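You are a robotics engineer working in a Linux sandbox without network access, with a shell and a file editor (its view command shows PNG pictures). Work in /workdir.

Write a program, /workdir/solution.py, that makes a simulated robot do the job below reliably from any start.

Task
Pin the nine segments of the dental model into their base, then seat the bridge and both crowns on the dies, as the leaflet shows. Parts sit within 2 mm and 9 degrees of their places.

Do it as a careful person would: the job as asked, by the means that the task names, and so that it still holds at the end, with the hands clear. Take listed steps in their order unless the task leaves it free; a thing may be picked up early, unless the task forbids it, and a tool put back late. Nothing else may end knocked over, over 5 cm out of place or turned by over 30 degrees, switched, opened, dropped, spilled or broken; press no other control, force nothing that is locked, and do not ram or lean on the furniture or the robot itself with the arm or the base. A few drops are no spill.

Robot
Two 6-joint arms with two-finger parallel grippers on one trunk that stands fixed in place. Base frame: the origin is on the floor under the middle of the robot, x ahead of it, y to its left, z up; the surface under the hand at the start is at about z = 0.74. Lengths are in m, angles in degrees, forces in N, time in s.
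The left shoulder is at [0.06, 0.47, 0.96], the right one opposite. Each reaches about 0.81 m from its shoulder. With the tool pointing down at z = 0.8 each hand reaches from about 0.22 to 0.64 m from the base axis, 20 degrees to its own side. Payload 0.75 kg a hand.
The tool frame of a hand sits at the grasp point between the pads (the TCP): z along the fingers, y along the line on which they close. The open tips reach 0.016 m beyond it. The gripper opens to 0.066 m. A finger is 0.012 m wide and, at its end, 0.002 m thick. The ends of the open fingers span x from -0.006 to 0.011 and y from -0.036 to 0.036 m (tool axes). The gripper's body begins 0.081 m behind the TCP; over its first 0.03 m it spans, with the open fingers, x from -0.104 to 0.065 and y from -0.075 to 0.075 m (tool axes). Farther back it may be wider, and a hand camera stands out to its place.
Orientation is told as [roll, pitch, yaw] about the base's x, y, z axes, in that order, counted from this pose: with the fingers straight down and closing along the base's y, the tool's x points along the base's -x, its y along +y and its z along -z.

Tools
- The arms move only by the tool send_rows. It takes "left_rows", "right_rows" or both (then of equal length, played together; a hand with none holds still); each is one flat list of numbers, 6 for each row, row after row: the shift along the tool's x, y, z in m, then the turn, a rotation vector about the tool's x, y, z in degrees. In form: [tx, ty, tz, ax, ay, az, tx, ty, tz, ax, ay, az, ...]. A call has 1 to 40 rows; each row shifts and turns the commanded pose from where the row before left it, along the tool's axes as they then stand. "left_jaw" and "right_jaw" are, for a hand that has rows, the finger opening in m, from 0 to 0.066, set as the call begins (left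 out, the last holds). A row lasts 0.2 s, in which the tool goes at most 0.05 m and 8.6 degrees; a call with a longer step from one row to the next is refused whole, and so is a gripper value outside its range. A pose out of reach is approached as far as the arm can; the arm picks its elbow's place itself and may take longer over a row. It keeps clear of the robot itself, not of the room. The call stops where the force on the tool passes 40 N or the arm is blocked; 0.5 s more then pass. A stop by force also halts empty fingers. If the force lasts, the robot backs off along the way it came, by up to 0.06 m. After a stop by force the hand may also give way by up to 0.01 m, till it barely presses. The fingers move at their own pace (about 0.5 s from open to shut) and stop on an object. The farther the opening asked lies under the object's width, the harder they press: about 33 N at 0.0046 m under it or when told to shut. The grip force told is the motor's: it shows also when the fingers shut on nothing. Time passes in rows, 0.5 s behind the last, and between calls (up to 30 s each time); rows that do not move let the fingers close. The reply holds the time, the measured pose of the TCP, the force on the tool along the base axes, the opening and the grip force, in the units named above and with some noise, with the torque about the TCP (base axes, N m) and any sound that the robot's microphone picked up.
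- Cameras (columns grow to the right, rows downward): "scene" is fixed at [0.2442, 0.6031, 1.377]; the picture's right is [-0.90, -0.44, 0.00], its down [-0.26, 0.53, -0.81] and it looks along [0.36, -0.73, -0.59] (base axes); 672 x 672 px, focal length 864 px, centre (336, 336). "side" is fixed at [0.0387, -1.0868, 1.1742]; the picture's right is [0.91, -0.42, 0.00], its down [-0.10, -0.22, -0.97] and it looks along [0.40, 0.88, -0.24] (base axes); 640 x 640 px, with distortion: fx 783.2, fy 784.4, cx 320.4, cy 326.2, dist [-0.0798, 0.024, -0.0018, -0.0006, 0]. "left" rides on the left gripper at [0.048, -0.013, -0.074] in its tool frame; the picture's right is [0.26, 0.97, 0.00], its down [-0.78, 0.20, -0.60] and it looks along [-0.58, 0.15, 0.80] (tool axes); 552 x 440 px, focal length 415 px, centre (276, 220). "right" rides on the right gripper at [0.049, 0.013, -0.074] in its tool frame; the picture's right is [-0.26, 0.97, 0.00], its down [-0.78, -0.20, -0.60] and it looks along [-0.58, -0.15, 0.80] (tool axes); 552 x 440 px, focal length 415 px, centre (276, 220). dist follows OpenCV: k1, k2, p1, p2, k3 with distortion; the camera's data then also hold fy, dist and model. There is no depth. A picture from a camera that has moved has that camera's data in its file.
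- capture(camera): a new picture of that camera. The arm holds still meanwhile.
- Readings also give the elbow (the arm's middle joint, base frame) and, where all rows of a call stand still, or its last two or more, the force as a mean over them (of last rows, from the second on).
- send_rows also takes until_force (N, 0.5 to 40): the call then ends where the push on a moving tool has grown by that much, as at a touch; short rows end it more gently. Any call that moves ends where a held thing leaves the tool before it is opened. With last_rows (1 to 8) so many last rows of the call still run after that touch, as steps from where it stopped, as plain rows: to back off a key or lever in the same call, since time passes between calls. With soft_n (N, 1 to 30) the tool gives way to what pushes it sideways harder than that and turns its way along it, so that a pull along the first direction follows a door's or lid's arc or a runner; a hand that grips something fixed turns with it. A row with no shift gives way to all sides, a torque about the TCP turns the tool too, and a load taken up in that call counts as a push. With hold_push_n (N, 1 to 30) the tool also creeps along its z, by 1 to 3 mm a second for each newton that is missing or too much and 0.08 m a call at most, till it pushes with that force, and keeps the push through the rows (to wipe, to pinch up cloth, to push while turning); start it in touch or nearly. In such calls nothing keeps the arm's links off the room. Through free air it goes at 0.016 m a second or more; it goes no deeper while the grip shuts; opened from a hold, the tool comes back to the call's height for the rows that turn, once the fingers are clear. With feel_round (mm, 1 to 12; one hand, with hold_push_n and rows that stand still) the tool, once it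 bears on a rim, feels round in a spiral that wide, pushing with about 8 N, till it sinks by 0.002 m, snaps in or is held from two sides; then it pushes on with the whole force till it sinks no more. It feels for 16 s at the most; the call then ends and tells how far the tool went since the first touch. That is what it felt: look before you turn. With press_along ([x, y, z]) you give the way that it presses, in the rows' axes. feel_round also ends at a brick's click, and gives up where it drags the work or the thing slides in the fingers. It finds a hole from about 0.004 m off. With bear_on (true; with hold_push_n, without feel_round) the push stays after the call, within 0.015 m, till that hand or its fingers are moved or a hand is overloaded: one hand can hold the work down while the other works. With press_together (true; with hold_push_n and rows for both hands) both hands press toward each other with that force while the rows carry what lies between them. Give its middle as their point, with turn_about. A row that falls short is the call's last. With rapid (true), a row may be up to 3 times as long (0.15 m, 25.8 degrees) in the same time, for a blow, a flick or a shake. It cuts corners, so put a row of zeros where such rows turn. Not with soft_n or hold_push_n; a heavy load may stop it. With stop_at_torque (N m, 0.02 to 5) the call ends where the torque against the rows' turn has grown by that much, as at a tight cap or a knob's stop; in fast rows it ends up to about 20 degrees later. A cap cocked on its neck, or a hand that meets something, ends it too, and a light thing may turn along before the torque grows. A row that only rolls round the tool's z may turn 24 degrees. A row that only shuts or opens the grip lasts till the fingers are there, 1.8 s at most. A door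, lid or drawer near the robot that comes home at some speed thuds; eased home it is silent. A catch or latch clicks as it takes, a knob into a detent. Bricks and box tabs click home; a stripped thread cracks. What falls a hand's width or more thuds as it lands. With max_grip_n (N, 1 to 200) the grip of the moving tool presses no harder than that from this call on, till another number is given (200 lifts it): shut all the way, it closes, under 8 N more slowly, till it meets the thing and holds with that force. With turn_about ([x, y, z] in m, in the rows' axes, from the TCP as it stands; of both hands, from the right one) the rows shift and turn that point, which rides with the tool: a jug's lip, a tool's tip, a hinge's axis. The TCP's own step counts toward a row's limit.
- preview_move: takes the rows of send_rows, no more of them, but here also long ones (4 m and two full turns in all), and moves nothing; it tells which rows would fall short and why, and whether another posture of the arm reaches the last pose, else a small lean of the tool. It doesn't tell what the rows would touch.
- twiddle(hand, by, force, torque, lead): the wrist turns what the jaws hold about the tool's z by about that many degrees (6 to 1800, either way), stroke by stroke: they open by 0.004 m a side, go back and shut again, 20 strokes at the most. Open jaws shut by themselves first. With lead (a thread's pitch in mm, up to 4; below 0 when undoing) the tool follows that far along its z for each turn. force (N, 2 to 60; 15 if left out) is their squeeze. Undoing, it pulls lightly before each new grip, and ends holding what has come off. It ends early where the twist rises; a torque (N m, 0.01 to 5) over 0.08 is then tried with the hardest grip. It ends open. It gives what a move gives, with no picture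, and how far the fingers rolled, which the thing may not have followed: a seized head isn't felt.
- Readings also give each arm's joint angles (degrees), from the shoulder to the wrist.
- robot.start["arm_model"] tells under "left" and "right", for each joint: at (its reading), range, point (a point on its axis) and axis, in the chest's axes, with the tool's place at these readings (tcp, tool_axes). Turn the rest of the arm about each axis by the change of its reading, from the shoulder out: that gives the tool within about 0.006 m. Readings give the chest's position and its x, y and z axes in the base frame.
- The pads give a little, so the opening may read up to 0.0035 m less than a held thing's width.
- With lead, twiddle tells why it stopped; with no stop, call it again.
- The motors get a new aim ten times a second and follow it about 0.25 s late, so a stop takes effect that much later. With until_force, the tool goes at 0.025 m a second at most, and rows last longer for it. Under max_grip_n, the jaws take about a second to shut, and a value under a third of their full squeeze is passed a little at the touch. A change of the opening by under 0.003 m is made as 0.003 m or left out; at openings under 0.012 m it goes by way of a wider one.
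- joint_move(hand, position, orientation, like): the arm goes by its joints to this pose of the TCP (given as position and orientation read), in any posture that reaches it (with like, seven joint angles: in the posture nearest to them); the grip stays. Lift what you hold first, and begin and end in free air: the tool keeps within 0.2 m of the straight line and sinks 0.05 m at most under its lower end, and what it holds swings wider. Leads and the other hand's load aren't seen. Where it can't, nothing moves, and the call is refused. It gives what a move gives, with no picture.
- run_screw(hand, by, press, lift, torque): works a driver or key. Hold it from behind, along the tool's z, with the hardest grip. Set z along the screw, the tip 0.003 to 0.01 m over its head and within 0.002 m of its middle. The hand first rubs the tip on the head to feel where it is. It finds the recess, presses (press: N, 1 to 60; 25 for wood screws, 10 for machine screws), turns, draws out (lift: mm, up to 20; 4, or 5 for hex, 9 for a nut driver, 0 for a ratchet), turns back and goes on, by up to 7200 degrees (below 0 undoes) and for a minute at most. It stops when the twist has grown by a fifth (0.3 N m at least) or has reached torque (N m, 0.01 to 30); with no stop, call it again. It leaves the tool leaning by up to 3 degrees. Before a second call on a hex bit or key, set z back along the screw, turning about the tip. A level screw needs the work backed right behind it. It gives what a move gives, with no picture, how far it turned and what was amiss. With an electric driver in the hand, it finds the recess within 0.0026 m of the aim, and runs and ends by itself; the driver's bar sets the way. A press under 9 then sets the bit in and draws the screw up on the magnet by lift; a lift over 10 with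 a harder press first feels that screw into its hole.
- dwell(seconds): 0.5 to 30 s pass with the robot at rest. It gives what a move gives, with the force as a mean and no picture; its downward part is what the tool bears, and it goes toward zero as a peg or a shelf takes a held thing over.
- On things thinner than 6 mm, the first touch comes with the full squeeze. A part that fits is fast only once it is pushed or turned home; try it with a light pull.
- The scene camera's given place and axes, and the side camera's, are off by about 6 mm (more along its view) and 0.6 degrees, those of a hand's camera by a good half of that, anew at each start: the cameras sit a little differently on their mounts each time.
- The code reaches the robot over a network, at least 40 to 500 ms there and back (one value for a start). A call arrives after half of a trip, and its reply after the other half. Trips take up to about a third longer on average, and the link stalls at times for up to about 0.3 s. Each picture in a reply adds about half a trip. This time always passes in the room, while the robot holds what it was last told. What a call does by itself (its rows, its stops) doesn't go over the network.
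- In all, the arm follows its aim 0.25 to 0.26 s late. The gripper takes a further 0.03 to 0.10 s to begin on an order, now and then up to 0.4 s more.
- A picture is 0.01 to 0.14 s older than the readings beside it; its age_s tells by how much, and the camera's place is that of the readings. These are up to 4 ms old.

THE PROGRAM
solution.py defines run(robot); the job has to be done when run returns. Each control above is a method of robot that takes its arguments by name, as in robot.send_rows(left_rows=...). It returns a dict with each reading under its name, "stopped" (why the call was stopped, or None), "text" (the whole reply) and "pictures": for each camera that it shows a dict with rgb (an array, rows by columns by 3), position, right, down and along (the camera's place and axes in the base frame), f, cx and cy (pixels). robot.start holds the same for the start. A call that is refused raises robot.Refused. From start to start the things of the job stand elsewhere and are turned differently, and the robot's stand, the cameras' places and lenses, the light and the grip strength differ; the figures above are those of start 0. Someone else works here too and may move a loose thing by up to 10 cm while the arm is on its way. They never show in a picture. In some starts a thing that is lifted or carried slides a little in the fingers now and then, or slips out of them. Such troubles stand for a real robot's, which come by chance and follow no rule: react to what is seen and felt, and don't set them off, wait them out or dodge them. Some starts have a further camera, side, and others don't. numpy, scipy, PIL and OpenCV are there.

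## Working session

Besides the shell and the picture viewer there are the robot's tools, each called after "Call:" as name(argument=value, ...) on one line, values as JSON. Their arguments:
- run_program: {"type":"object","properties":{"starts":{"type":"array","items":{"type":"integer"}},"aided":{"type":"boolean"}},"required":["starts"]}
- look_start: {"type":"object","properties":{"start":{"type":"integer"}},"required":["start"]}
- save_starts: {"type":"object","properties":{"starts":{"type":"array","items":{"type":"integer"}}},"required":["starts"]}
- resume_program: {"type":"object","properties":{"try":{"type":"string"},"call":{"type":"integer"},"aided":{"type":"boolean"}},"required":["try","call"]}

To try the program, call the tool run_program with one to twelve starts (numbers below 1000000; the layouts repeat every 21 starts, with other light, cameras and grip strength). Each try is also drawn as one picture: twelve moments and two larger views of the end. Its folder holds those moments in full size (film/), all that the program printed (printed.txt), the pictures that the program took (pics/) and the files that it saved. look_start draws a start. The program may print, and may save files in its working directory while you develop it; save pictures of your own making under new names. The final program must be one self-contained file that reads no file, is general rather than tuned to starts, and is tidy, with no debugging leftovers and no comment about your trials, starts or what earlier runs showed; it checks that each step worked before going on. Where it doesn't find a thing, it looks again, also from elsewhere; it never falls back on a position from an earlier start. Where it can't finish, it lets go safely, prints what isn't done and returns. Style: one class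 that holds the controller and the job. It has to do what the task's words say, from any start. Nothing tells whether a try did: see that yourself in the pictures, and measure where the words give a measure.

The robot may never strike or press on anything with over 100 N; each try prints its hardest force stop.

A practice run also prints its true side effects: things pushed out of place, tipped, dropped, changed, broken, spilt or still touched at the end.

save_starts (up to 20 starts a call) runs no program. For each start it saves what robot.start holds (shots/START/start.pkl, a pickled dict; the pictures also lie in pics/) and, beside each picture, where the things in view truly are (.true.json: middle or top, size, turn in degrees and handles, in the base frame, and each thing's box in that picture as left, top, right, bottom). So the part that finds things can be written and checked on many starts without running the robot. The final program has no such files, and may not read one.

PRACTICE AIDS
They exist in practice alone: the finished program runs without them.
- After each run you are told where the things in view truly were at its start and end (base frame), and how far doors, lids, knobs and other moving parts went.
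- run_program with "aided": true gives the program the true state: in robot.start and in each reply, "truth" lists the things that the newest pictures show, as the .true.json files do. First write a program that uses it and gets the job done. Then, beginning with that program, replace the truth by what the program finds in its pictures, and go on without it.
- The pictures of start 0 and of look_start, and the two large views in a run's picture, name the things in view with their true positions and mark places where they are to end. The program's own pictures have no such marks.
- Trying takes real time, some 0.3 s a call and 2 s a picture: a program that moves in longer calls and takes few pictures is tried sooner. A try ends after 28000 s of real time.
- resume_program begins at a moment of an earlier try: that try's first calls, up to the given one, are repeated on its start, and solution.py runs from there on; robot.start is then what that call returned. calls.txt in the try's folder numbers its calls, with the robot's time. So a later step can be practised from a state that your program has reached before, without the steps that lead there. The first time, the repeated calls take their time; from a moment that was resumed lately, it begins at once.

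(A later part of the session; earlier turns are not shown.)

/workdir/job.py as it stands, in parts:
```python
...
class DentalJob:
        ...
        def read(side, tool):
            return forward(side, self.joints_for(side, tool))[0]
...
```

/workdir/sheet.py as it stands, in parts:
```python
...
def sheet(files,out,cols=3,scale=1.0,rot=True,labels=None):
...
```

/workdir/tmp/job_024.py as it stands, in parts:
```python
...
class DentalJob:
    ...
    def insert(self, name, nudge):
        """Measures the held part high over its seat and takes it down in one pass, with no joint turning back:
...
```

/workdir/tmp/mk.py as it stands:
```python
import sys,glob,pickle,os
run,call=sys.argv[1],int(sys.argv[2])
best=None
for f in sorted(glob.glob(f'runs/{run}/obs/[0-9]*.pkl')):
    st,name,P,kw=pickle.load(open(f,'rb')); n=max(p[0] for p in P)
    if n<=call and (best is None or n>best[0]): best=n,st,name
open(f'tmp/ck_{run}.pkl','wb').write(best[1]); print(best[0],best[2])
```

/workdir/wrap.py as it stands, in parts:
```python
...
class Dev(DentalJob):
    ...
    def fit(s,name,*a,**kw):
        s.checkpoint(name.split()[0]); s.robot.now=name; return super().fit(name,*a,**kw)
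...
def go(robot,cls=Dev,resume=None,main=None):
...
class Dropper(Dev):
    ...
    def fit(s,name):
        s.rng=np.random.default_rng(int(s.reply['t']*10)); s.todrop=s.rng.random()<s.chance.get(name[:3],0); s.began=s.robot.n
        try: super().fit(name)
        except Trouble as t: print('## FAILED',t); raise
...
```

```bash
cd /workdir && python tmp/mk.py 066_start145 180 && cat > solution.py <<'E'
import sys; sys.path.insert(0,'/workdir')
from wrap import *
def run(robot):
    ck,n,name=('066_start143',1066,'back molar segment') if robot.start['t']>1000 else ('066_start145',180,'canine segment')
    go(robot,Dev,(f'/workdir/tmp/ck_{ck}.pkl',n),lambda j:(j.fit(name),print('ok')))
E
sed -n 1066p runs/066_start143/calls.txt
```

```text
180 canine segment
1066 1574.0 s capture
```

Call:
resume_program(try="066_start145", call=180, aided=true)

```text
start 145: the program ran to its end; ended at 474 s after 190 calls; force stops 0; side effects: none; picture: runs/067_start145/film.png
truly, at the start (base frame, m): front teeth segment middle [0.417, 0.172, 0.768], turned -107.0 degrees; canine segment middle [0.4, 0.129, 0.768], turned -107.0 degrees; premolar segment middle [0.457, -0.164, 0.768], turned -83.0 degrees; blue die middle [0.47, -0.273, 0.767], turned -83.0 degrees; green die middle [0.39, 0.096, 0.767], turned -107.0 degrees; purple die middle [0.461, -0.199, 0.767], turned -83.0 degrees; bare ridge segment middle [0.474, -0.306, 0.763], turned -83.0 degrees; red die middle [0.428, 0.22, 0.767], turned -107.0 degrees; back molar segment middle [0.465, -0.235, 0.767], turned -83.0 degrees; gold crown middle [0.55, -0.192, 0.75], turned -59.0 degrees; white crown middle [0.597, -0.269, 0.75], turned -59.0 degrees; silver bridge middle [0.574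, -0.23, 0.75], turned 31.0 degrees; die stand middle [0.409, 0.158, 0.751], turned -107.0 degrees; die stand middle [0.466, -0.235, 0.751], turned -83.0 degrees; mixing tile middle [0.573, -0.23, 0.743], turned -59.0 degrees; leaflet middle [0.75, 0.101, 0.873], turned -74.0 degrees
truly, at the end (base frame, m): front teeth segment middle [0.517, -0.033, 0.79], turned -75.0 degrees; canine segment middle [0.523, -0.014, 0.79], turned -143.0 degrees; premolar segment middle [0.457, -0.164, 0.768], turned -83.0 degrees; blue die middle [0.47, -0.273, 0.767], turned -83.0 degrees; green die middle [0.39, 0.096, 0.767], turned -107.0 degrees; purple die middle [0.461, -0.199, 0.767], turned -83.0 degrees; bare ridge segment middle [0.474, -0.306, 0.763], turned -83.0 degrees; red die middle [0.428, 0.22, 0.767], turned -107.0 degrees; back molar segment middle [0.465, -0.235, 0.767], turned -83.0 degrees; gold crown middle [0.55, -0.192, 0.75], turned -59.0 degrees; white crown middle [0.597, -0.269, 0.75], turned -59.0 degrees; silver bridge middle [0.574, -0.23, 0.75], turned 31.0 degrees; die stand middle [0.409, 0.158, 0.751], turned -107.0 degrees; leaflet middle [0.75, 0.101, 0.873], turned -74.0 degrees; mixing tile middle [0.573, -0.23, 0.743], turned -59.0 degrees; die stand middle [0.466, -0.235, 0.751], turned -83.0 degrees
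ok cpu 50
```

Call:
resume_program(try="066_start143", call=1066, aided=true)

```text
start 143: the program ran to its end; ended at 1910 s after 206 calls; force stops 0; side effects: none; picture: runs/068_start143/film.png
truly, at the start (base frame, m): front teeth segment middle [0.534, 0.167, 0.768], turned -95.0 degrees; canine segment middle [0.526, 0.12, 0.768], turned -95.0 degrees; premolar segment middle [0.478, -0.121, 0.768], turned -93.0 degrees; blue die middle [0.473, -0.23, 0.767], turned -93.0 degrees; green die middle [0.523, 0.086, 0.767], turned -95.0 degrees; purple die middle [0.476, -0.156, 0.767], turned -93.0 degrees; bare ridge segment middle [0.471, -0.264, 0.763], turned -93.0 degrees; red die middle [0.535, 0.215, 0.767], turned -95.0 degrees; back molar segment middle [0.475, -0.192, 0.767], turned -93.0 degrees; gold crown middle [0.604, -0.188, 0.75], turned -112.0 degrees; white crown middle [0.571, -0.272, 0.75], turned -112.0 degrees; silver bridge middle [0.588, -0.23, 0.75], turned -22.0 degrees; die stand middle [0.475, -0.192, 0.751], turned -93.0 degrees; die stand middle [0.529, 0.151, 0.751], turned -95.0 degrees; mixing tile middle [0.588, -0.23, 0.743], turned -112.0 degrees
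truly, at the end (base frame, m): front teeth segment middle [0.517, -0.033, 0.79], turned -75.0 degrees; canine segment middle [0.523, -0.014, 0.79], turned -143.0 degrees; premolar segment middle [0.533, -0.009, 0.79], turned -158.0 degrees; blue die middle [0.546, -0.005, 0.789], turned -168.0 degrees; green die middle [0.558, -0.003, 0.789], turned -176.0 degrees; purple die middle [0.53, -0.05, 0.789], turned -27.0 degrees; bare ridge segment middle [0.47, -0.264, 0.763], turned -92.0 degrees; red die middle [0.534, 0.216, 0.767], turned -95.0 degrees; back molar segment middle [0.56, -0.057, 0.789], turned -3.0 degrees; gold crown middle [0.604, -0.189, 0.75], turned -110.0 degrees; white crown middle [0.573, -0.273, 0.75], turned -110.0 degrees; silver bridge middle [0.589, -0.231, 0.75], turned -20.0 degrees; mixing tile middle [0.589, -0.231, 0.743], turned -110.0 degrees; die stand middle [0.473, -0.193, 0.751], turned -92.0 degrees; leaflet middle [0.767, -0.089, 0.873], turned -91.0 degrees; die stand middle [0.529, 0.151, 0.751], turned -95.0 degrees
ok cpu 102
```

```bash
cd /workdir
cp job.py tmp/job_069.py && grep -v "^ *print('   " job.py > solution.py && awk 'length>120' solution.py; python -c "import ast;ast.parse(open('solution.py').read())"; python -m pyflakes solution.py 2>&1 | head; grep -n "print(" solution.py; grep -nE "open\(|pickle|truth" solution.py; wc -l solution.py
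```

```text
python3.13: No module named pyflakes
1941:                print(f'Trying again: {trouble}.')
1963:            print(f'Giving up: {trouble}.')
1968:                print(f'The {hand} hand is not clear: {trouble}.')
1970:        print('Not done: ' + ', '.join(missing) + '.' if missing else 'All twelve parts are seated.')
1974 solution.py
```

Call:
run_program(starts=[1012,1013,1014,1015,1016,1017,1018,1019,1020,1021,1022,1023])

```text
start 1012: the program ran to its end; ended at 1032 s after 952 calls; force stops 0; side effects: none; picture: runs/069_start1012/film.png
truly, at the start (base frame, m): front teeth segment middle [0.485, 0.14, 0.768], turned -79.0 degrees; canine segment middle [0.491, 0.094, 0.768], turned -79.0 degrees; premolar segment middle [0.442, -0.109, 0.768], turned -89.0 degrees; blue die middle [0.443, -0.218, 0.767], turned -89.0 degrees; green die middle [0.498, 0.06, 0.767], turned -79.0 degrees; purple die middle [0.442, -0.144, 0.767], turned -89.0 degrees; bare ridge segment middle [0.444, -0.252, 0.763], turned -89.0 degrees; red die middle [0.473, 0.187, 0.767], turned -79.0 degrees; back molar segment middle [0.443, -0.18, 0.767], turned -89.0 degrees; gold crown middle [0.632, -0.173, 0.75], turned -100.0 degrees; white crown middle [0.617, -0.262, 0.75], turned -100.0 degrees; silver bridge middle [0.625, -0.218, 0.75], turned -10.0 degrees; die stand middle [0.443, -0.18, 0.751], turned -89.0 degrees; die stand middle [0.485, 0.123, 0.751], turned -79.0 degrees; mixing tile middle [0.624, -0.218, 0.743], turned -100.0 degrees
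truly, at the end (base frame, m): front teeth segment middle [0.517, -0.033, 0.79], turned -75.0 degrees; canine segment middle [0.523, -0.014, 0.79], turned -143.0 degrees; premolar segment middle [0.533, -0.009, 0.79], turned -157.0 degrees; blue die middle [0.546, -0.005, 0.789], turned -168.0 degrees; green die middle [0.559, -0.002, 0.789], turned -176.0 degrees; purple die middle [0.53, -0.05, 0.789], turned -27.0 degrees; bare ridge segment middle [0.537, -0.053, 0.785], turned -19.0 degrees; red die middle [0.546, -0.056, 0.789], turned -12.0 degrees; back molar segment middle [0.56, -0.058, 0.789], turned -3.0 degrees; gold crown middle [0.546, -0.005, 0.803], turned -166.0 degrees; white crown middle [0.557, -0.003, 0.803], turned -177.0 degrees; silver bridge middle [0.538, -0.053, 0.803], turned -19.0 degrees; die stand middle [0.442, -0.18, 0.751], turned -89.0 degrees; die stand middle [0.485, 0.124, 0.751], turned -79.0 degrees; mixing tile middle [0.624, -0.218, 0.743], turned -100.0 degrees
All twelve parts are seated.

start 1013: the program ran to its end; ended at 1149 s after 1003 calls; force stops 0; side effects: none; picture: runs/069_start1013/film.png
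truly, at the start (base frame, m): front teeth segment middle [0.399, 0.18, 0.768], turned -53.0 degrees; canine segment middle [0.425, 0.142, 0.768], turned -53.0 degrees; premolar segment middle [0.378, -0.136, 0.768], turned -81.0 degrees; blue die middle [0.396, -0.244, 0.767], turned -81.0 degrees; green die middle [0.445, 0.114, 0.767], turned -53.0 degrees; purple die middle [0.384, -0.171, 0.767], turned -81.0 degrees; bare ridge segment middle [0.401, -0.277, 0.763], turned -81.0 degrees; red die middle [0.367, 0.217, 0.767], turned -53.0 degrees; back molar segment middle [0.39, -0.207, 0.767], turned -81.0 degrees; gold crown middle [0.533, -0.115, 0.75], turned -124.0 degrees; white crown middle [0.483, -0.19, 0.75], turned -124.0 degrees; silver bridge middle [0.508, -0.153, 0.75], turned -34.0 degrees; die stand middle [0.39, -0.207, 0.751], turned -81.0 degrees; die stand middle [0.406, 0.166, 0.751], turned -53.0 degrees; mixing tile middle [0.508, -0.153, 0.743], turned -124.0 degrees
truly, at the end (base frame, m): front teeth segment middle [0.517, -0.034, 0.79], turned -75.0 degrees; canine segment middle [0.523, -0.015, 0.79], turned -144.0 degrees; premolar segment middle [0.533, -0.009, 0.79], turned -158.0 degrees; blue die middle [0.546, -0.005, 0.789], turned -168.0 degrees; green die middle [0.558, -0.003, 0.789], turned -176.0 degrees; purple die middle [0.53, -0.05, 0.789], turned -27.0 degrees; bare ridge segment middle [0.537, -0.053, 0.785], turned -19.0 degrees; red die middle [0.546, -0.056, 0.789], turned -12.0 degrees; back molar segment middle [0.56, -0.058, 0.789], turned -4.0 degrees; gold crown middle [0.546, -0.005, 0.803], turned -165.0 degrees; white crown middle [0.557, -0.003, 0.803], turned -172.0 degrees; silver bridge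 middle [0.539, -0.053, 0.803], turned -18.0 degrees; die stand middle [0.406, 0.166, 0.751], turned -53.0 degrees; die stand middle [0.389, -0.207, 0.751], turned -80.0 degrees; mixing tile middle [0.508, -0.153, 0.743], turned -124.0 degrees
All twelve parts are seated.

start 1014: the program ran to its end; ended at 1191 s after 1037 calls; force stops 0; side effects: none; picture: runs/069_start1014/film.png
truly, at the start (base frame, m): front teeth segment middle [0.405, 0.154, 0.768], turned -79.0 degrees; canine segment middle [0.411, 0.108, 0.768], turned -79.0 degrees; premolar segment middle [0.397, -0.096, 0.768], turned -71.0 degrees; blue die middle [0.432, -0.2, 0.767], turned -71.0 degrees; green die middle [0.418, 0.074, 0.767], turned -79.0 degrees; purple die middle [0.408, -0.13, 0.767], turned -71.0 degrees; bare ridge segment middle [0.443, -0.232, 0.763], turned -71.0 degrees; red die middle [0.393, 0.201, 0.767], turned -79.0 degrees; back molar segment middle [0.42, -0.164, 0.767], turned -71.0 degrees; gold crown middle [0.564, -0.168, 0.75], turned -115.0 degrees; white crown middle [0.525, -0.249, 0.75], turned -115.0 degrees; silver bridge middle [0.545, -0.209, 0.75], turned -25.0 degrees; die stand middle [0.406, 0.138, 0.751], turned -79.0 degrees; die stand middle [0.42, -0.164, 0.751], turned -71.0 degrees; mixing tile middle [0.544, -0.209, 0.743], turned -115.0 degrees
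truly, at the end (base frame, m): front teeth segment middle [0.517, -0.033, 0.79], turned -75.0 degrees; canine segment middle [0.523, -0.014, 0.79], turned -144.0 degrees; premolar segment middle [0.533, -0.009, 0.79], turned -157.0 degrees; blue die middle [0.546, -0.005, 0.789], turned -168.0 degrees; green die middle [0.558, -0.003, 0.789], turned -176.0 degrees; purple die middle [0.53, -0.05, 0.789], turned -26.0 degrees; bare ridge segment middle [0.537, -0.053, 0.785], turned -19.0 degrees; red die middle [0.546, -0.055, 0.789], turned -12.0 degrees; back molar segment middle [0.56, -0.058, 0.789], turned -3.0 degrees; gold crown middle [0.546, -0.005, 0.803], turned -166.0 degrees; white crown middle [0.557, -0.003, 0.803], turned -174.0 degrees; silver bridge middle [0.538, -0.053, 0.803], turned -17.0 degrees; die stand middle [0.417, -0.164, 0.751], turned -70.0 degrees; die stand middle [0.405, 0.138, 0.751], turned -80.0 degrees; mixing tile middle [0.544, -0.209, 0.743], turned -115.0 degrees
All twelve parts are seated.

start 1015: the program ran to its end; ended at 942 s after 990 calls; force stops 0; side effects: none; picture: runs/069_start1015/film.png
truly, at the start (base frame, m): front teeth segment middle [0.42, 0.182, 0.768], turned -96.0 degrees; canine segment middle [0.412, 0.136, 0.768], turned -96.0 degrees; premolar segment middle [0.5, -0.164, 0.768], turned -110.0 degrees; blue die middle [0.462, -0.267, 0.767], turned -110.0 degrees; green die middle [0.409, 0.101, 0.767], turned -96.0 degrees; purple die middle [0.487, -0.198, 0.767], turned -110.0 degrees; bare ridge segment middle [0.45, -0.299, 0.763], turned -110.0 degrees; red die middle [0.422, 0.231, 0.767], turned -96.0 degrees; back molar segment middle [0.475, -0.232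, 0.767], turned -110.0 degrees; gold crown middle [0.584, -0.209, 0.75], turned -85.0 degrees; white crown middle [0.592, -0.299, 0.75], turned -85.0 degrees; silver bridge middle [0.589, -0.254, 0.75], turned 5.0 degrees; die stand middle [0.475, -0.231, 0.751], turned -110.0 degrees; die stand middle [0.416, 0.166, 0.751], turned -96.0 degrees; mixing tile middle [0.588, -0.254, 0.743], turned -85.0 degrees; leaflet middle [0.747, 0.112, 0.873], turned -108.0 degrees
truly, at the end (base frame, m): front teeth segment middle [0.517, -0.033, 0.79], turned -75.0 degrees; canine segment middle [0.523, -0.015, 0.79], turned -143.0 degrees; premolar segment middle [0.533, -0.009, 0.79], turned -157.0 degrees; blue die middle [0.546, -0.004, 0.789], turned -168.0 degrees; green die middle [0.558, -0.003, 0.789], turned -176.0 degrees; purple die middle [0.529, -0.05, 0.789], turned -27.0 degrees; bare ridge segment middle [0.537, -0.053, 0.785], turned -19.0 degrees; red die middle [0.546, -0.056, 0.789], turned -12.0 degrees; back molar segment middle [0.56, -0.058, 0.789], turned -4.0 degrees; gold crown middle [0.546, -0.005, 0.803], turned -167.0 degrees; white crown middle [0.557, -0.003, 0.803], turned -176.0 degrees; silver bridge middle [0.538, -0.053, 0.803], turned -19.0 degrees; die stand middle [0.415, 0.166, 0.751], turned -96.0 degrees; die stand middle [0.475, -0.232, 0.751], turned -110.0 degrees; mixing tile middle [0.588, -0.254, 0.743], turned -85.0 degrees; leaflet middle [0.747, 0.112, 0.873], turned -108.0 degrees
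All twelve parts are seated.

start 1016: the program ran to its end; ended at 3532 s after 2310 calls; force stops 0; side effects: none; picture: runs/069_start1016/film.png
truly, at the start (base frame, m): front teeth segment middle [0.532, 0.205, 0.768], turned -107.0 degrees; canine segment middle [0.515, 0.161, 0.768], turned -107.0 degrees; premolar segment middle [0.433, -0.047, 0.768], turned -85.0 degrees; blue die middle [0.442, -0.156, 0.767], turned -85.0 degrees; green die middle [0.505, 0.128, 0.767], turned -107.0 degrees; purple die middle [0.436, -0.082, 0.767], turned -85.0 degrees; bare ridge segment middle [0.445, -0.189, 0.763], turned -85.0 degrees; red die middle [0.544, 0.252, 0.767], turned -107.0 degrees; back molar segment middle [0.439, -0.118, 0.767], turned -85.0 degrees; gold crown middle [0.512, -0.218, 0.75], turned -87.0 degrees; white crown middle [0.517, -0.308, 0.75], turned -87.0 degrees; silver bridge middle [0.515, -0.263, 0.75], turned 3.0 degrees; die stand middle [0.439, -0.118, 0.751], turned -85.0 degrees; die stand middle [0.524, 0.19, 0.751], turned -107.0 degrees; mixing tile middle [0.515, -0.263, 0.743], turned -87.0 degrees
truly, at the end (base frame, m): front teeth segment middle [0.517, -0.034, 0.79], turned -75.0 degrees; canine segment middle [0.523, -0.015, 0.79], turned -144.0 degrees; premolar segment middle [0.533, -0.009, 0.79], turned -158.0 degrees; blue die middle [0.546, -0.005, 0.789], turned -168.0 degrees; green die middle [0.558, -0.003, 0.789], turned -175.0 degrees; purple die middle [0.53, -0.05, 0.789], turned -27.0 degrees; bare ridge segment middle [0.537, -0.053, 0.785], turned -20.0 degrees; red die middle [0.546, -0.056, 0.789], turned -13.0 degrees; back molar segment middle [0.56, -0.057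, 0.789], turned -3.0 degrees; gold crown middle [0.512, -0.218, 0.75], turned -87.0 degrees; white crown middle [0.517, -0.308, 0.75], turned -87.0 degrees; silver bridge middle [0.328, -0.361, 0.753], turned 106.0 degrees; die stand middle [0.439, -0.118, 0.751], turned -85.0 degrees; die stand middle [0.524, 0.191, 0.751], turned -107.0 degrees; mixing tile middle [0.515, -0.263, 0.743], turned -87.0 degrees
Trying again: a move was stopped (stopped in row 1 (right hand): the held thing left the tool; the commanded pose is now the measured one).
Trying again: the silver bridge does not go in.
Trying again: the silver bridge does not go in.
Trying again: the silver bridge does not go in.
Trying again: the silver bridge is not where it was.
Trying again: the silver bridge is not where it was.
Trying again: the fingers get no hold on the silver bridge.
Trying again: a move was stopped (stopped (right hand): the held thing left the tool; the commanded pose is now the measured one).
Trying again: the silver bridge is nowhere to be seen.
Giving up: the silver bridge could not be fitted.
Not done: silver bridge, gold crown, white crown.

start 1017: the program ran to its end; ended at 1442 s after 1096 calls; force stops 0; side effects: none; picture: runs/069_start1017/film.png
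truly, at the start (base frame, m): front teeth segment middle [0.444, 0.137, 0.768], turned -55.0 degrees; canine segment middle [0.468, 0.097, 0.768], turned -55.0 degrees; premolar segment middle [0.393, -0.132, 0.768], turned -66.0 degrees; blue die middle [0.437, -0.232, 0.767], turned -66.0 degrees; green die middle [0.488, 0.069, 0.767], turned -55.0 degrees; purple die middle [0.407, -0.164, 0.767], turned -66.0 degrees; bare ridge segment middle [0.45, -0.263, 0.763], turned -66.0 degrees; red die middle [0.414, 0.175, 0.767], turned -55.0 degrees; back molar segment middle [0.422, -0.197, 0.767], turned -66.0 degrees; gold crown middle [0.596, -0.219, 0.75], turned -100.0 degrees; white crown middle [0.58, -0.308, 0.75], turned -100.0 degrees; silver bridge middle [0.589, -0.264, 0.75], turned -10.0 degrees; die stand middle [0.422, -0.197, 0.751], turned -66.0 degrees; mixing tile middle [0.588, -0.264, 0.743], turned -100.0 degrees; die stand middle [0.451, 0.122, 0.751], turned -55.0 degrees
truly, at the end (base frame, m): front teeth segment middle [0.517, -0.033, 0.79], turned -75.0 degrees; canine segment middle [0.523, -0.014, 0.79], turned -143.0 degrees; premolar segment middle [0.533, -0.009, 0.79], turned -157.0 degrees; blue die middle [0.546, -0.005, 0.789], turned -168.0 degrees; green die middle [0.558, -0.003, 0.789], turned -176.0 degrees; purple die middle [0.53, -0.05, 0.789], turned -27.0 degrees; bare ridge segment middle [0.537, -0.053, 0.785], turned -20.0 degrees; red die middle [0.546, -0.056, 0.789], turned -13.0 degrees; back molar segment middle [0.56, -0.057, 0.789], turned -3.0 degrees; gold crown middle [0.546, -0.005, 0.803], turned -172.0 degrees; white crown middle [0.557, -0.003, 0.803], turned -177.0 degrees; silver bridge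 middle [0.539, -0.053, 0.803], turned -19.0 degrees; die stand middle [0.421, -0.197, 0.751], turned -66.0 degrees; die stand middle [0.453, 0.124, 0.751], turned -74.0 degrees; mixing tile middle [0.588, -0.264, 0.743], turned -100.0 degrees
All twelve parts are seated.

start 1018: the program ran to its end; ended at 929 s after 1000 calls; force stops 0; side effects: none; picture: runs/069_start1018/film.png
truly, at the start (base frame, m): front teeth segment middle [0.464, 0.138, 0.768], turned -102.0 degrees; canine segment middle [0.451, 0.093, 0.768], turned -102.0 degrees; premolar segment middle [0.498, -0.162, 0.768], turned -118.0 degrees; blue die middle [0.447, -0.259, 0.767], turned -118.0 degrees; green die middle [0.443, 0.059, 0.767], turned -102.0 degrees; purple die middle [0.481, -0.193, 0.767], turned -118.0 degrees; bare ridge segment middle [0.431, -0.288, 0.763], turned -118.0 degrees; red die middle [0.471, 0.186, 0.767], turned -102.0 degrees; back molar segment middle [0.464, -0.225, 0.767], turned -118.0 degrees; gold crown middle [0.593, -0.207, 0.75], turned -84.0 degrees; white crown middle [0.602, -0.297, 0.75], turned -84.0 degrees; silver bridge middle [0.599, -0.252, 0.75], turned 6.0 degrees; die stand middle [0.458, 0.123, 0.751], turned -102.0 degrees; die stand middle [0.465, -0.225, 0.751], turned -118.0 degrees; mixing tile middle [0.598, -0.252, 0.743], turned -84.0 degrees
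truly, at the end (base frame, m): front teeth segment middle [0.517, -0.033, 0.79], turned -75.0 degrees; canine segment middle [0.523, -0.014, 0.79], turned -143.0 degrees; premolar segment middle [0.533, -0.009, 0.79], turned -157.0 degrees; blue die middle [0.546, -0.005, 0.789], turned -168.0 degrees; green die middle [0.558, -0.003, 0.789], turned -176.0 degrees; purple die middle [0.53, -0.05, 0.789], turned -27.0 degrees; bare ridge segment middle [0.537, -0.053, 0.785], turned -20.0 degrees; red die middle [0.546, -0.056, 0.789], turned -12.0 degrees; back molar segment middle [0.56, -0.058, 0.789], turned -4.0 degrees; gold crown middle [0.546, -0.005, 0.803], turned -168.0 degrees; white crown middle [0.558, -0.003, 0.803], turned -174.0 degrees; silver bridge middle [0.539, -0.053, 0.803], turned -19.0 degrees; die stand middle [0.457, 0.123, 0.751], turned -102.0 degrees; die stand middle [0.464, -0.225, 0.751], turned -118.0 degrees; mixing tile middle [0.601, -0.253, 0.743], turned -85.0 degrees
All twelve parts are seated.

start 1019: the program ran to its end; ended at 407 s after 346 calls; force stops 0; side effects: none; picture: runs/069_start1019/film.png
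truly, at the start (base frame, m): front teeth segment middle [0.536, 0.199, 0.768], turned -53.0 degrees; canine segment middle [0.561, 0.16, 0.768], turned -53.0 degrees; premolar segment middle [0.417, -0.104, 0.768], turned -85.0 degrees; blue die middle [0.426, -0.213, 0.767], turned -85.0 degrees; green die middle [0.582, 0.133, 0.767], turned -53.0 degrees; purple die middle [0.42, -0.139, 0.767], turned -85.0 degrees; bare ridge segment middle [0.429, -0.246, 0.763], turned -85.0 degrees; red die middle [0.504, 0.237, 0.767], turned -53.0 degrees; back molar segment middle [0.423, -0.175, 0.767], turned -85.0 degrees; gold crown middle [0.513, -0.133, 0.75], turned -66.0 degrees; white crown middle [0.55, -0.215, 0.75], turned -66.0 degrees; silver bridge middle [0.532, -0.174, 0.75], turned 24.0 degrees; die stand middle [0.423, -0.175, 0.751], turned -85.0 degrees; mixing tile middle [0.531, -0.174, 0.743], turned -66.0 degrees; die stand middle [0.543, 0.185, 0.751], turned -53.0 degrees
truly, at the end (base frame, m): front teeth segment middle [0.517, -0.033, 0.79], turned -76.0 degrees; canine segment middle [0.561, 0.16, 0.768], turned -53.0 degrees; premolar segment middle [0.417, -0.104, 0.768], turned -85.0 degrees; blue die middle [0.426, -0.213, 0.767], turned -85.0 degrees; green die middle [0.582, 0.133, 0.767], turned -53.0 degrees; purple die middle [0.42, -0.139, 0.767], turned -85.0 degrees; bare ridge segment middle [0.429, -0.246, 0.763], turned -85.0 degrees; red die middle [0.504, 0.237, 0.767], turned -53.0 degrees; back molar segment middle [0.423, -0.175, 0.767], turned -85.0 degrees; gold crown middle [0.513, -0.133, 0.75], turned -66.0 degrees; white crown middle [0.55, -0.215, 0.75], turned -66.0 degrees; silver bridge middle [0.532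, -0.174, 0.75], turned 24.0 degrees; die stand middle [0.423, -0.175, 0.751], turned -85.0 degrees; mixing tile middle [0.531, -0.174, 0.743], turned -66.0 degrees; die stand middle [0.543, 0.185, 0.751], turned -53.0 degrees
Trying again: a move was stopped (stopped (left hand): the held thing left the tool; the commanded pose is now the measured one).
Trying again: a move was refused (it found no way there; nothing moved).
Trying again: a move was refused (it found no way there; nothing moved).
Trying again: a move was refused (it found no way there; nothing moved).
Trying again: a move was refused (it found no way there; nothing moved).
Trying again: a move was refused (it found no way there; nothing moved).
Trying again: a move was refused (it found no way there; nothing moved).
Trying again: a move was refused (it found no way there; nothing moved).
Trying again: a move was refused (it found no way there; nothing moved).
Trying again: a move was refused (it found no way there; nothing moved).
Giving up: the canine segment could not be fitted.
Not done: canine segment, purple die, premolar segment, bare ridge segment, blue die, red die, green die, back molar segment, silver bridge, gold crown, white crown.

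start 1020: the program ran to its end; ended at 1312 s after 1112 calls; force stops 0; side effects: none; picture: runs/069_start1020/film.png
truly, at the start (base frame, m): front teeth segment middle [0.505, 0.204, 0.768], turned -78.0 degrees; canine segment middle [0.511, 0.158, 0.768], turned -78.0 degrees; premolar segment middle [0.446, -0.112, 0.768], turned -66.0 degrees; blue die middle [0.49, -0.212, 0.767], turned -66.0 degrees; green die middle [0.518, 0.124, 0.767], turned -78.0 degrees; purple die middle [0.461, -0.144, 0.767], turned -66.0 degrees; bare ridge segment middle [0.504, -0.243, 0.763], turned -66.0 degrees; red die middle [0.492, 0.251, 0.767], turned -78.0 degrees; back molar segment middle [0.475, -0.177, 0.767], turned -66.0 degrees; gold crown middle [0.606, -0.196, 0.75], turned -107.0 degrees; white crown middle [0.58, -0.282, 0.75], turned -107.0 degrees; silver bridge middle [0.593, -0.239, 0.75], turned -17.0 degrees; die stand middle [0.505, 0.188, 0.751], turned -78.0 degrees; die stand middle [0.475, -0.177, 0.751], turned -66.0 degrees
truly, at the end (base frame, m): front teeth segment middle [0.517, -0.033, 0.79], turned -75.0 degrees; canine segment middle [0.523, -0.014, 0.79], turned -144.0 degrees; premolar segment middle [0.533, -0.009, 0.79], turned -157.0 degrees; blue die middle [0.546, -0.004, 0.789], turned -168.0 degrees; green die middle [0.558, -0.003, 0.789], turned -176.0 degrees; purple die middle [0.53, -0.05, 0.789], turned -27.0 degrees; bare ridge segment middle [0.537, -0.053, 0.785], turned -19.0 degrees; red die middle [0.546, -0.056, 0.789], turned -12.0 degrees; back molar segment middle [0.56, -0.058, 0.789], turned -4.0 degrees; gold crown middle [0.546, -0.005, 0.803], turned -170.0 degrees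; white crown middle [0.557, -0.003, 0.803], turned -175.0 degrees; silver bridge middle [0.539, -0.053, 0.803], turned -19.0 degrees; die stand middle [0.475, -0.177, 0.751], turned -66.0 degrees; die stand middle [0.504, 0.188, 0.751], turned -78.0 degrees; mixing tile middle [0.593, -0.239, 0.743], turned -107.0 degrees
All twelve parts are seated.

start 1021: the program ran to its end; ended at 1112 s after 1090 calls; force stops 0; side effects: none; picture: runs/069_start1021/film.png
truly, at the start (base frame, m): front teeth segment middle [0.515, 0.139, 0.768], turned -90.0 degrees; canine segment middle [0.512, 0.093, 0.768], turned -90.0 degrees; premolar segment middle [0.394, -0.165, 0.768], turned -77.0 degrees; blue die middle [0.418, -0.272, 0.767], turned -77.0 degrees; green die middle [0.512, 0.058, 0.767], turned -90.0 degrees; purple die middle [0.402, -0.2, 0.767], turned -77.0 degrees; bare ridge segment middle [0.426, -0.305, 0.763], turned -77.0 degrees; red die middle [0.511, 0.188, 0.767], turned -90.0 degrees; back molar segment middle [0.41, -0.235, 0.767], turned -77.0 degrees; gold crown middle [0.506, -0.199, 0.75], turned -70.0 degrees; white crown middle [0.537, -0.283, 0.75], turned -70.0 degrees; silver bridge middle [0.522, -0.241, 0.75], turned 20.0 degrees; die stand middle [0.41, -0.235, 0.751], turned -77.0 degrees; mixing tile middle [0.521, -0.241, 0.743], turned -70.0 degrees; die stand middle [0.512, 0.123, 0.751], turned -90.0 degrees
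truly, at the end (base frame, m): front teeth segment middle [0.517, -0.033, 0.79], turned -75.0 degrees; canine segment middle [0.523, -0.015, 0.79], turned -143.0 degrees; premolar segment middle [0.533, -0.009, 0.79], turned -157.0 degrees; blue die middle [0.546, -0.005, 0.789], turned -168.0 degrees; green die middle [0.558, -0.003, 0.789], turned -175.0 degrees; purple die middle [0.53, -0.05, 0.789], turned -27.0 degrees; bare ridge segment middle [0.537, -0.053, 0.785], turned -19.0 degrees; red die middle [0.546, -0.056, 0.789], turned -13.0 degrees; back molar segment middle [0.56, -0.058, 0.789], turned -3.0 degrees; gold crown middle [0.546, -0.005, 0.803], turned -172.0 degrees; white crown middle [0.557, -0.003, 0.803], turned -173.0 degrees; silver bridge middle [0.539, -0.053, 0.803], turned -20.0 degrees; die stand middle [0.409, -0.235, 0.751], turned -77.0 degrees; die stand middle [0.512, 0.123, 0.751], turned -90.0 degrees; mixing tile middle [0.521, -0.241, 0.743], turned -70.0 degrees; leaflet middle [0.725, 0.111, 0.873], turned -94.0 degrees
All twelve parts are seated.

start 1022: the program ran to its end; ended at 1135 s after 1151 calls; force stops 0; side effects: none; picture: runs/069_start1022/film.png
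truly, at the start (base frame, m): front teeth segment middle [0.433, 0.151, 0.768], turned -85.0 degrees; canine segment middle [0.434, 0.105, 0.768], turned -85.0 degrees; premolar segment middle [0.452, -0.143, 0.768], turned -63.0 degrees; blue die middle [0.502, -0.24, 0.767], turned -63.0 degrees; green die middle [0.437, 0.07, 0.767], turned -85.0 degrees; purple die middle [0.468, -0.175, 0.767], turned -63.0 degrees; bare ridge segment middle [0.518, -0.27, 0.763], turned -63.0 degrees; red die middle [0.425, 0.2, 0.767], turned -85.0 degrees; back molar segment middle [0.485, -0.207, 0.767], turned -63.0 degrees; gold crown middle [0.596, -0.201, 0.75], turned -78.0 degrees; white crown middle [0.614, -0.289, 0.75], turned -78.0 degrees; silver bridge middle [0.606, -0.244, 0.75], turned 12.0 degrees; die stand middle [0.485, -0.206, 0.751], turned -63.0 degrees; die stand middle [0.431, 0.135, 0.751], turned -85.0 degrees; mixing tile middle [0.605, -0.245, 0.743], turned -78.0 degrees
truly, at the end (base frame, m): front teeth segment middle [0.517, -0.033, 0.79], turned -75.0 degrees; canine segment middle [0.523, -0.014, 0.79], turned -144.0 degrees; premolar segment middle [0.533, -0.009, 0.79], turned -158.0 degrees; blue die middle [0.546, -0.005, 0.789], turned -168.0 degrees; green die middle [0.558, -0.003, 0.789], turned -176.0 degrees; purple die middle [0.53, -0.05, 0.789], turned -26.0 degrees; bare ridge segment middle [0.537, -0.053, 0.785], turned -19.0 degrees; red die middle [0.546, -0.056, 0.789], turned -12.0 degrees; back molar segment middle [0.56, -0.057, 0.789], turned -3.0 degrees; gold crown middle [0.546, -0.005, 0.803], turned -170.0 degrees; white crown middle [0.557, -0.003, 0.803], turned -176.0 degrees; silver bridge middle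 [0.538, -0.053, 0.803], turned -20.0 degrees; die stand middle [0.431, 0.135, 0.751], turned -85.0 degrees; die stand middle [0.484, -0.207, 0.751], turned -63.0 degrees; mixing tile middle [0.606, -0.245, 0.743], turned -79.0 degrees
Trying again: a pose is out of the right arm's reach.
Trying again: a pose is out of the right arm's reach.
All twelve parts are seated.

start 1023: the program ran to its end; ended at 1199 s after 1224 calls; force stops 0; side effects: none; picture: runs/069_start1023/film.png
truly, at the start (base frame, m): front teeth segment middle [0.401, 0.116, 0.768], turned -70.0 degrees; canine segment middle [0.415, 0.071, 0.768], turned -70.0 degrees; premolar segment middle [0.419, -0.118, 0.768], turned -122.0 degrees; blue die middle [0.36, -0.211, 0.767], turned -122.0 degrees; green die middle [0.427, 0.039, 0.767], turned -70.0 degrees; purple die middle [0.4, -0.148, 0.767], turned -122.0 degrees; bare ridge segment middle [0.342, -0.239, 0.763], turned -122.0 degrees; red die middle [0.381, 0.161, 0.767], turned -70.0 degrees; back molar segment middle [0.38, -0.179, 0.767], turned -122.0 degrees; gold crown middle [0.532, -0.189, 0.75], turned -91.0 degrees; white crown middle [0.53, -0.279, 0.75], turned -91.0 degrees; silver bridge middle [0.532, -0.234, 0.75], turned -1.0 degrees; die stand middle [0.381, -0.178, 0.751], turned -122.0 degrees; die stand middle [0.404, 0.1, 0.751], turned -70.0 degrees; mixing tile middle [0.531, -0.234, 0.743], turned -91.0 degrees; leaflet middle [0.753, 0.108, 0.873], turned -78.0 degrees
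truly, at the end (base frame, m): front teeth segment middle [0.517, -0.033, 0.79], turned -75.0 degrees; canine segment middle [0.523, -0.014, 0.79], turned -143.0 degrees; premolar segment middle [0.533, -0.009, 0.79], turned -157.0 degrees; blue die middle [0.546, -0.005, 0.789], turned -168.0 degrees; green die middle [0.558, -0.003, 0.789], turned -176.0 degrees; purple die middle [0.53, -0.05, 0.789], turned -27.0 degrees; bare ridge segment middle [0.537, -0.053, 0.785], turned -21.0 degrees; red die middle [0.546, -0.056, 0.789], turned -12.0 degrees; back molar segment middle [0.56, -0.057, 0.789], turned -4.0 degrees; gold crown middle [0.546, -0.004, 0.803], turned -168.0 degrees; white crown middle [0.558, -0.003, 0.803], turned -172.0 degrees; silver bridge middle [0.538, -0.053, 0.803], turned -19.0 degrees; die stand middle [0.381, -0.175, 0.751], turned -123.0 degrees; die stand middle [0.404, 0.1, 0.751], turned -70.0 degrees; mixing tile middle [0.531, -0.234, 0.743], turned -92.0 degrees; leaflet middle [0.753, 0.108, 0.873], turned -78.0 degrees
Trying again: the premolar segment sticks in its stand.
All twelve parts are seated.
```

```bash
cd /workdir
ls runs/069_start1019 runs/069_start1019/pics | head -20; ls runs/069_start1019/pics | wc -l; sed -n '120,175p' runs/069_start1019/calls.txt | cut -c1-160 | tr '\n' ';'; echo; tail -40 runs/069_start1019/calls.txt | cut -c1-160 | tr '\n' ';'
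```

```text
runs/069_start1019:
calls.txt
film
film.png
pics
printed.txt
solution.py

runs/069_start1019/pics:
000_left.json
000_left.png
000_right.json
000_right.png
000_scene.json
000_scene.png
000_side.json
000_side.png
004_left.json
004_left.png
009_right.json
134
120 133.2 s joint_move;121 134.4 s joint_move;122 135.5 s dwell;123 135.6 s capture;124 136.8 s joint_move;125 137.9 s dwell;126 137.9 s capture;127 139.3 s joint_move;128 140.5 s joint_move;129 141.6 s dwell;130 141.7 s capture;131 142.9 s joint_move;132 144.0 s dwell;133 144.1 s capture;134 145.5 s joint_move;135 146.7 s joint_move;136 147.7 s dwell;137 147.8 s capture;138 149.1 s joint_move;139 150.5 s send_rows;140 151.6 s joint_move;141 152.7 s dwell;142 152.8 s capture;143 154.0 s joint_move;144 155.1 s joint_move;145 156.2 s dwell;146 156.2 s capture;147 157.5 s joint_move;148 158.6 s joint_move;149 159.7 s dwell;150 159.8 s capture;151 161.1 s joint_move;152 162.3 s joint_move;153 163.3 s dwell;154 163.4 s capture;155 164.8 s joint_move;156 166.0 s joint_move;157 167.3 s joint_move;158 168.5 s joint_move;159 169.6 s dwell;160 169.7 s capture;161 170.9 s joint_move;162 172.0 s dwell;163 172.0 s capture;164 173.4 s joint_move;165 174.6 s joint_move;166 175.7 s dwell;167 175.7 s capture;168 177.0 s joint_move;169 178.1 s dwell;170 178.2 s capture;171 179.5 s joint_move;172 180.8 s joint_move;173 181.8 s dwell;174 181.9 s capture;175 183.3 s joint_move;
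298 359.7 s joint_move;299 360.6 s joint_move;300 361.4 s joint_move;301 362.3 s joint_move;302 363.1 s joint_move;303 363.9 s joint_move;304 364.7 s joint_move;305 365.6 s joint_move;306 366.4 s joint_move;307 367.3 s joint_move;308 368.1 s joint_move;309 368.8 s joint_move;310 368.9 s capture;311 369.0 s capture;312 370.8 s joint_move;313 370.8 s capture;314 371.0 s capture;315 374.6 s send_rows;316 375.4 s joint_move;317 376.2 s joint_move;318 377.1 s joint_move;319 378.4 s send_rows;320 378.5 s capture;321 381.9 s send_rows;322 384.0 s send_rows;323 386.1 s send_rows;324 388.0 s send_rows;325 389.9 s send_rows;326 391.9 s send_rows;327 393.8 s send_rows;328 395.6 s send_rows;329 397.6 s joint_move;330 398.8 s joint_move;331 399.9 s joint_move;332 401.0 s dwell;333 402.2 s joint_move;334 403.4 s joint_move;335 404.8 s send_rows;336 405.9 s joint_move;337 407.0 s dwell;
```

View /workdir/runs/069_start1019/film.png

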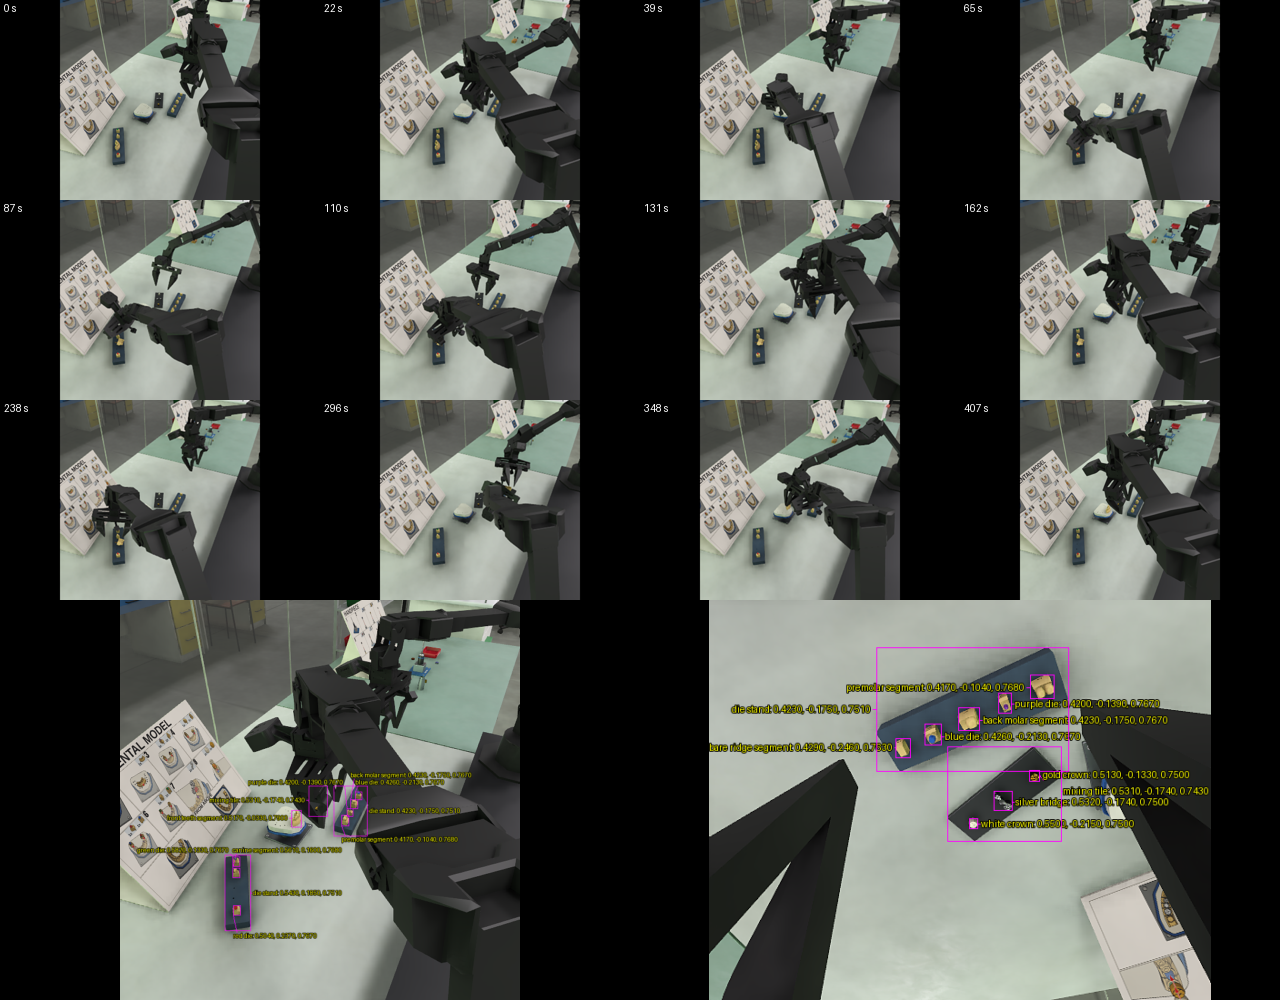

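```bash
cd /workdir && python - <<'E'
import re,glob,os
L=[l.split() for l in open('runs/069_start1016/calls.txt')]
s=''.join({'joint_move':'j','send_rows':'S','dwell':'d','capture':'c'}[l[3]] for l in L)
for i in range(700,len(s),100): print(i+1,L[i][1],s[i:i+100])
print([(l[0],round(float(l[1])-float(p[1]))) for p,l in zip(L,L[1:]) if float(l[1])-float(p[1])>9 and int(l[0])>700])
E
ls runs/069_start1016/pics | grep png | sed -n '200,205p'; cat sheet.py
```

```text
701 933.0 jdcjjSjdcjjcjjjjjcSjjScjjSjdjjjjjdccjjjjjjjjjjccdjjjjjccjccSjjjScjSjdcjjjjSjdcjjcjjjjjcSjjSSjjjjjjSj
801 1072.9 dcjjSjdcjjSjdcjjjdcjSjdcjdcjjjdcjjjjSjdcjjcjjjjjcjjjjcSjjScjdjjjdccjjjjjjjjjjccdjjjjjjjjjjjccjjccjjj
901 1254.9 jjjjccdjjjjjjjjjjjjjjjjjjjccjjccjjjjjjjccdjjjjjjjjjjjccjjccjjjjjjjccdjjjjjjjjjjjccjjccjjjjjjjccdjjjj
1001 1377.1 jjjccjjccjjjjjjjccdjjjjjjjccjjccjjjjjjjccdjjjjjjjjjjjjjjjccjjccjjjjjjjccdjjjjjjjccjjcjdjdccjjjjjjjjc
1101 1503.2 cdjjjjjjjjjjjjjjjccjjccjjjjjjjccdjjjccjjccjjjjjjjccdjjjjjjjjjjjccjjccjjjjjjjccdjjjjjjjccjjccjjjjjjjc
1201 1625.7 cdjjjjjjjjjjjccjjccjjjjjjjccdjjjjjjjccjjccjjjjjjjccdjjjjjjjccjjccjjjjjjjccdjjjjjjjjjjjjjjjccjjcjdjdc
1301 1751.1 cjjjjjjccdjjjccjjccjjjjjjjccdjjjccjjccjjjjjjjccdjjjjjjjjjjjjjjjccjjccjjjjjjjccdjjjjjjjccjjccjjjjjjjc
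1401 1876.6 cdjjjjjjjjjjjjjjjjjjjjjjjjjjjccjjccjjjjjjjccdjjjjjjjccjjccjjjjjjjccdjjjjjjjjjjjccjjccjjjjjjjccdjjjjj
1501 2000.5 jjccjjcjjjjjjjdjjSjjjjjjjSjdcjjdcjjjSjdcjjcjjjjjjjjjcjjjjcSjjScjjjjjjjdjjSjjjjjjjSjdcjjdcjjjSjdcjjcj
1601 2199.9 jjjjjjjjcjjjjjjjjjjjjjjjjcjjjjjjjjjjjjjjjjcjjjjjjjjjjjjjjjjjjjjcSjjjjSjdcjjdcjjSjdcjjcjjjjjcSjjScjjj
1701 2359.9 jjjjdjjSjjjjjjjSjdcjjjdcjjjSjdcjjcjjjjjjjjjjjjjcSjjjjSjdcjjdcjjjSjdcjjjjcjjjjjjjjjjjcjjjjcjjjjjjjjjj
1801 2537.3 jjjjjjjjjcjjjjjjjjjjjjjjjjjjjjcjjjjjjjjjjjjjjjjjjjjcjjjjjjjjjjjjjjjjjjjjcjjjjjjjjjjjjjjjjjjjjcSjjjjj
1901 2659.1 SjdcjdcjjjSjdcjjjjcjjjjjjjjjjjjjjjjjjjjjcjjjjjjjjjjjjcSjjSjjjjjjSjdcjjSjdcjjSjdcjjjdcjSjdcjdcjjdcjjd
2001 2887.8 cjjjdcjjdcjjdcjjdcjjjjdcjdcjjdcjdcjjdcjjdcjjdcjjdcjjdcjjjjdcjdcjjdcjdcjjdcjjdcjdcjjjSjdcjjcjjjjjcjjj
2101 3050.8 jcjjjjcSjjScjjjdjjSjjjjjjSjdcjjdcjjjSjdcjjcjjjjjcSjjScjjjjjjjdjjSjjjjjjjjSjdcjjjdcjjSjdcjjjdcjSjdcjd
2201 3268.4 cjjdcjdcjdcjjdcjjdcjjdcjjjjdcjdcjjdcjdcjjdcjjdcjjdcjjdcjjdcjjjjdcjdcjjdcjdcjjdcjjjdcjjjjdcjjdcjjjjdc
2301 3509.1 jjdcjjdjjd
[('825', 32), ('828', 16), ('1508', 12), ('1530', 15), ('1586', 15), ('1590', 10), ('1674', 15), ('1678', 10), ('1720', 14), ('1758', 17), ('1905', 18), ('1991', 32), ('1994', 14), ('1998', 32), ('2002', 15), ('2079', 13), ('2130', 15), ('2134', 11), ('2178', 13), ('2199', 32), ('2202', 14), ('2206', 32), ('2209', 18), ('2285', 15), ('2291', 16), ('2295', 16), ('2301', 13), ('2305', 13)]
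184_left.png
185_right.png
1861_right.png
1866_right.png
1886_right.png
1907_right.png
import cv2,numpy as np,sys,os
def sheet(files,out,cols=3,scale=1.0,rot=True,labels=None):
    ims=[]
    for i,f in enumerate(files):
        im=cv2.imread(f) if isinstance(f,str) else f.copy()
        if rot: im=np.ascontiguousarray(im[::-1,::-1])
        if scale!=1: im=cv2.resize(im,None,fx=scale,fy=scale,interpolation=cv2.INTER_CUBIC if scale>1 else cv2.INTER_AREA)
        lab=labels[i] if labels else (os.path.basename(f)[:-4] if isinstance(f,str) else str(i))
        cv2.putText(im,lab,(5,18),0,0.55,(0,255,255),1,cv2.LINE_AA); ims.append(im)
    h=max(i.shape[0] for i in ims);w=max(i.shape[1] for i in ims)
    ims=[cv2.copyMakeBorder(i,0,h-i.shape[0],0,w-i.shape[1],0) for i in ims]
    while len(ims)%cols: ims.append(np.zeros_like(ims[0]))
    cv2.imwrite(out,np.vstack([np.hstack(ims[i:i+cols]) for i in range(0,len(ims),cols)]))
if __name__=='__main__':
    sheet(sys.argv[4:],sys.argv[1],int(sys.argv[2]),float(sys.argv[3]))
```

```bash
cd /workdir && python - <<'E'
import glob,os,cv2,numpy as np
from sheet import sheet
F={int(os.path.basename(f).split('_')[0]):f for f in glob.glob('runs/069_start1016/pics/*.png') if 'left' in f or 'right' in f}
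K=sorted(F); print([k for k in K if 770<k<900])
ks=[k for k in K if k>=783][:1]+[k for k in K if 820<k<900]
ims=[]
for k in ks[:15]:
    im=cv2.imread(F[k]); ims.append(cv2.resize(im[120:300,170:390],None,fx=1.2,fy=1.2))
sheet(ims,'tmp/a.png',5,1,labels=[os.path.basename(F[k])[:-4] for k in ks[:15]])
E
```

```text
[776, 781, 793, 794, 805, 806, 814, 815, 817, 818, 824, 829, 837, 840, 846, 862, 868, 874, 879, 884, 888, 893]
```

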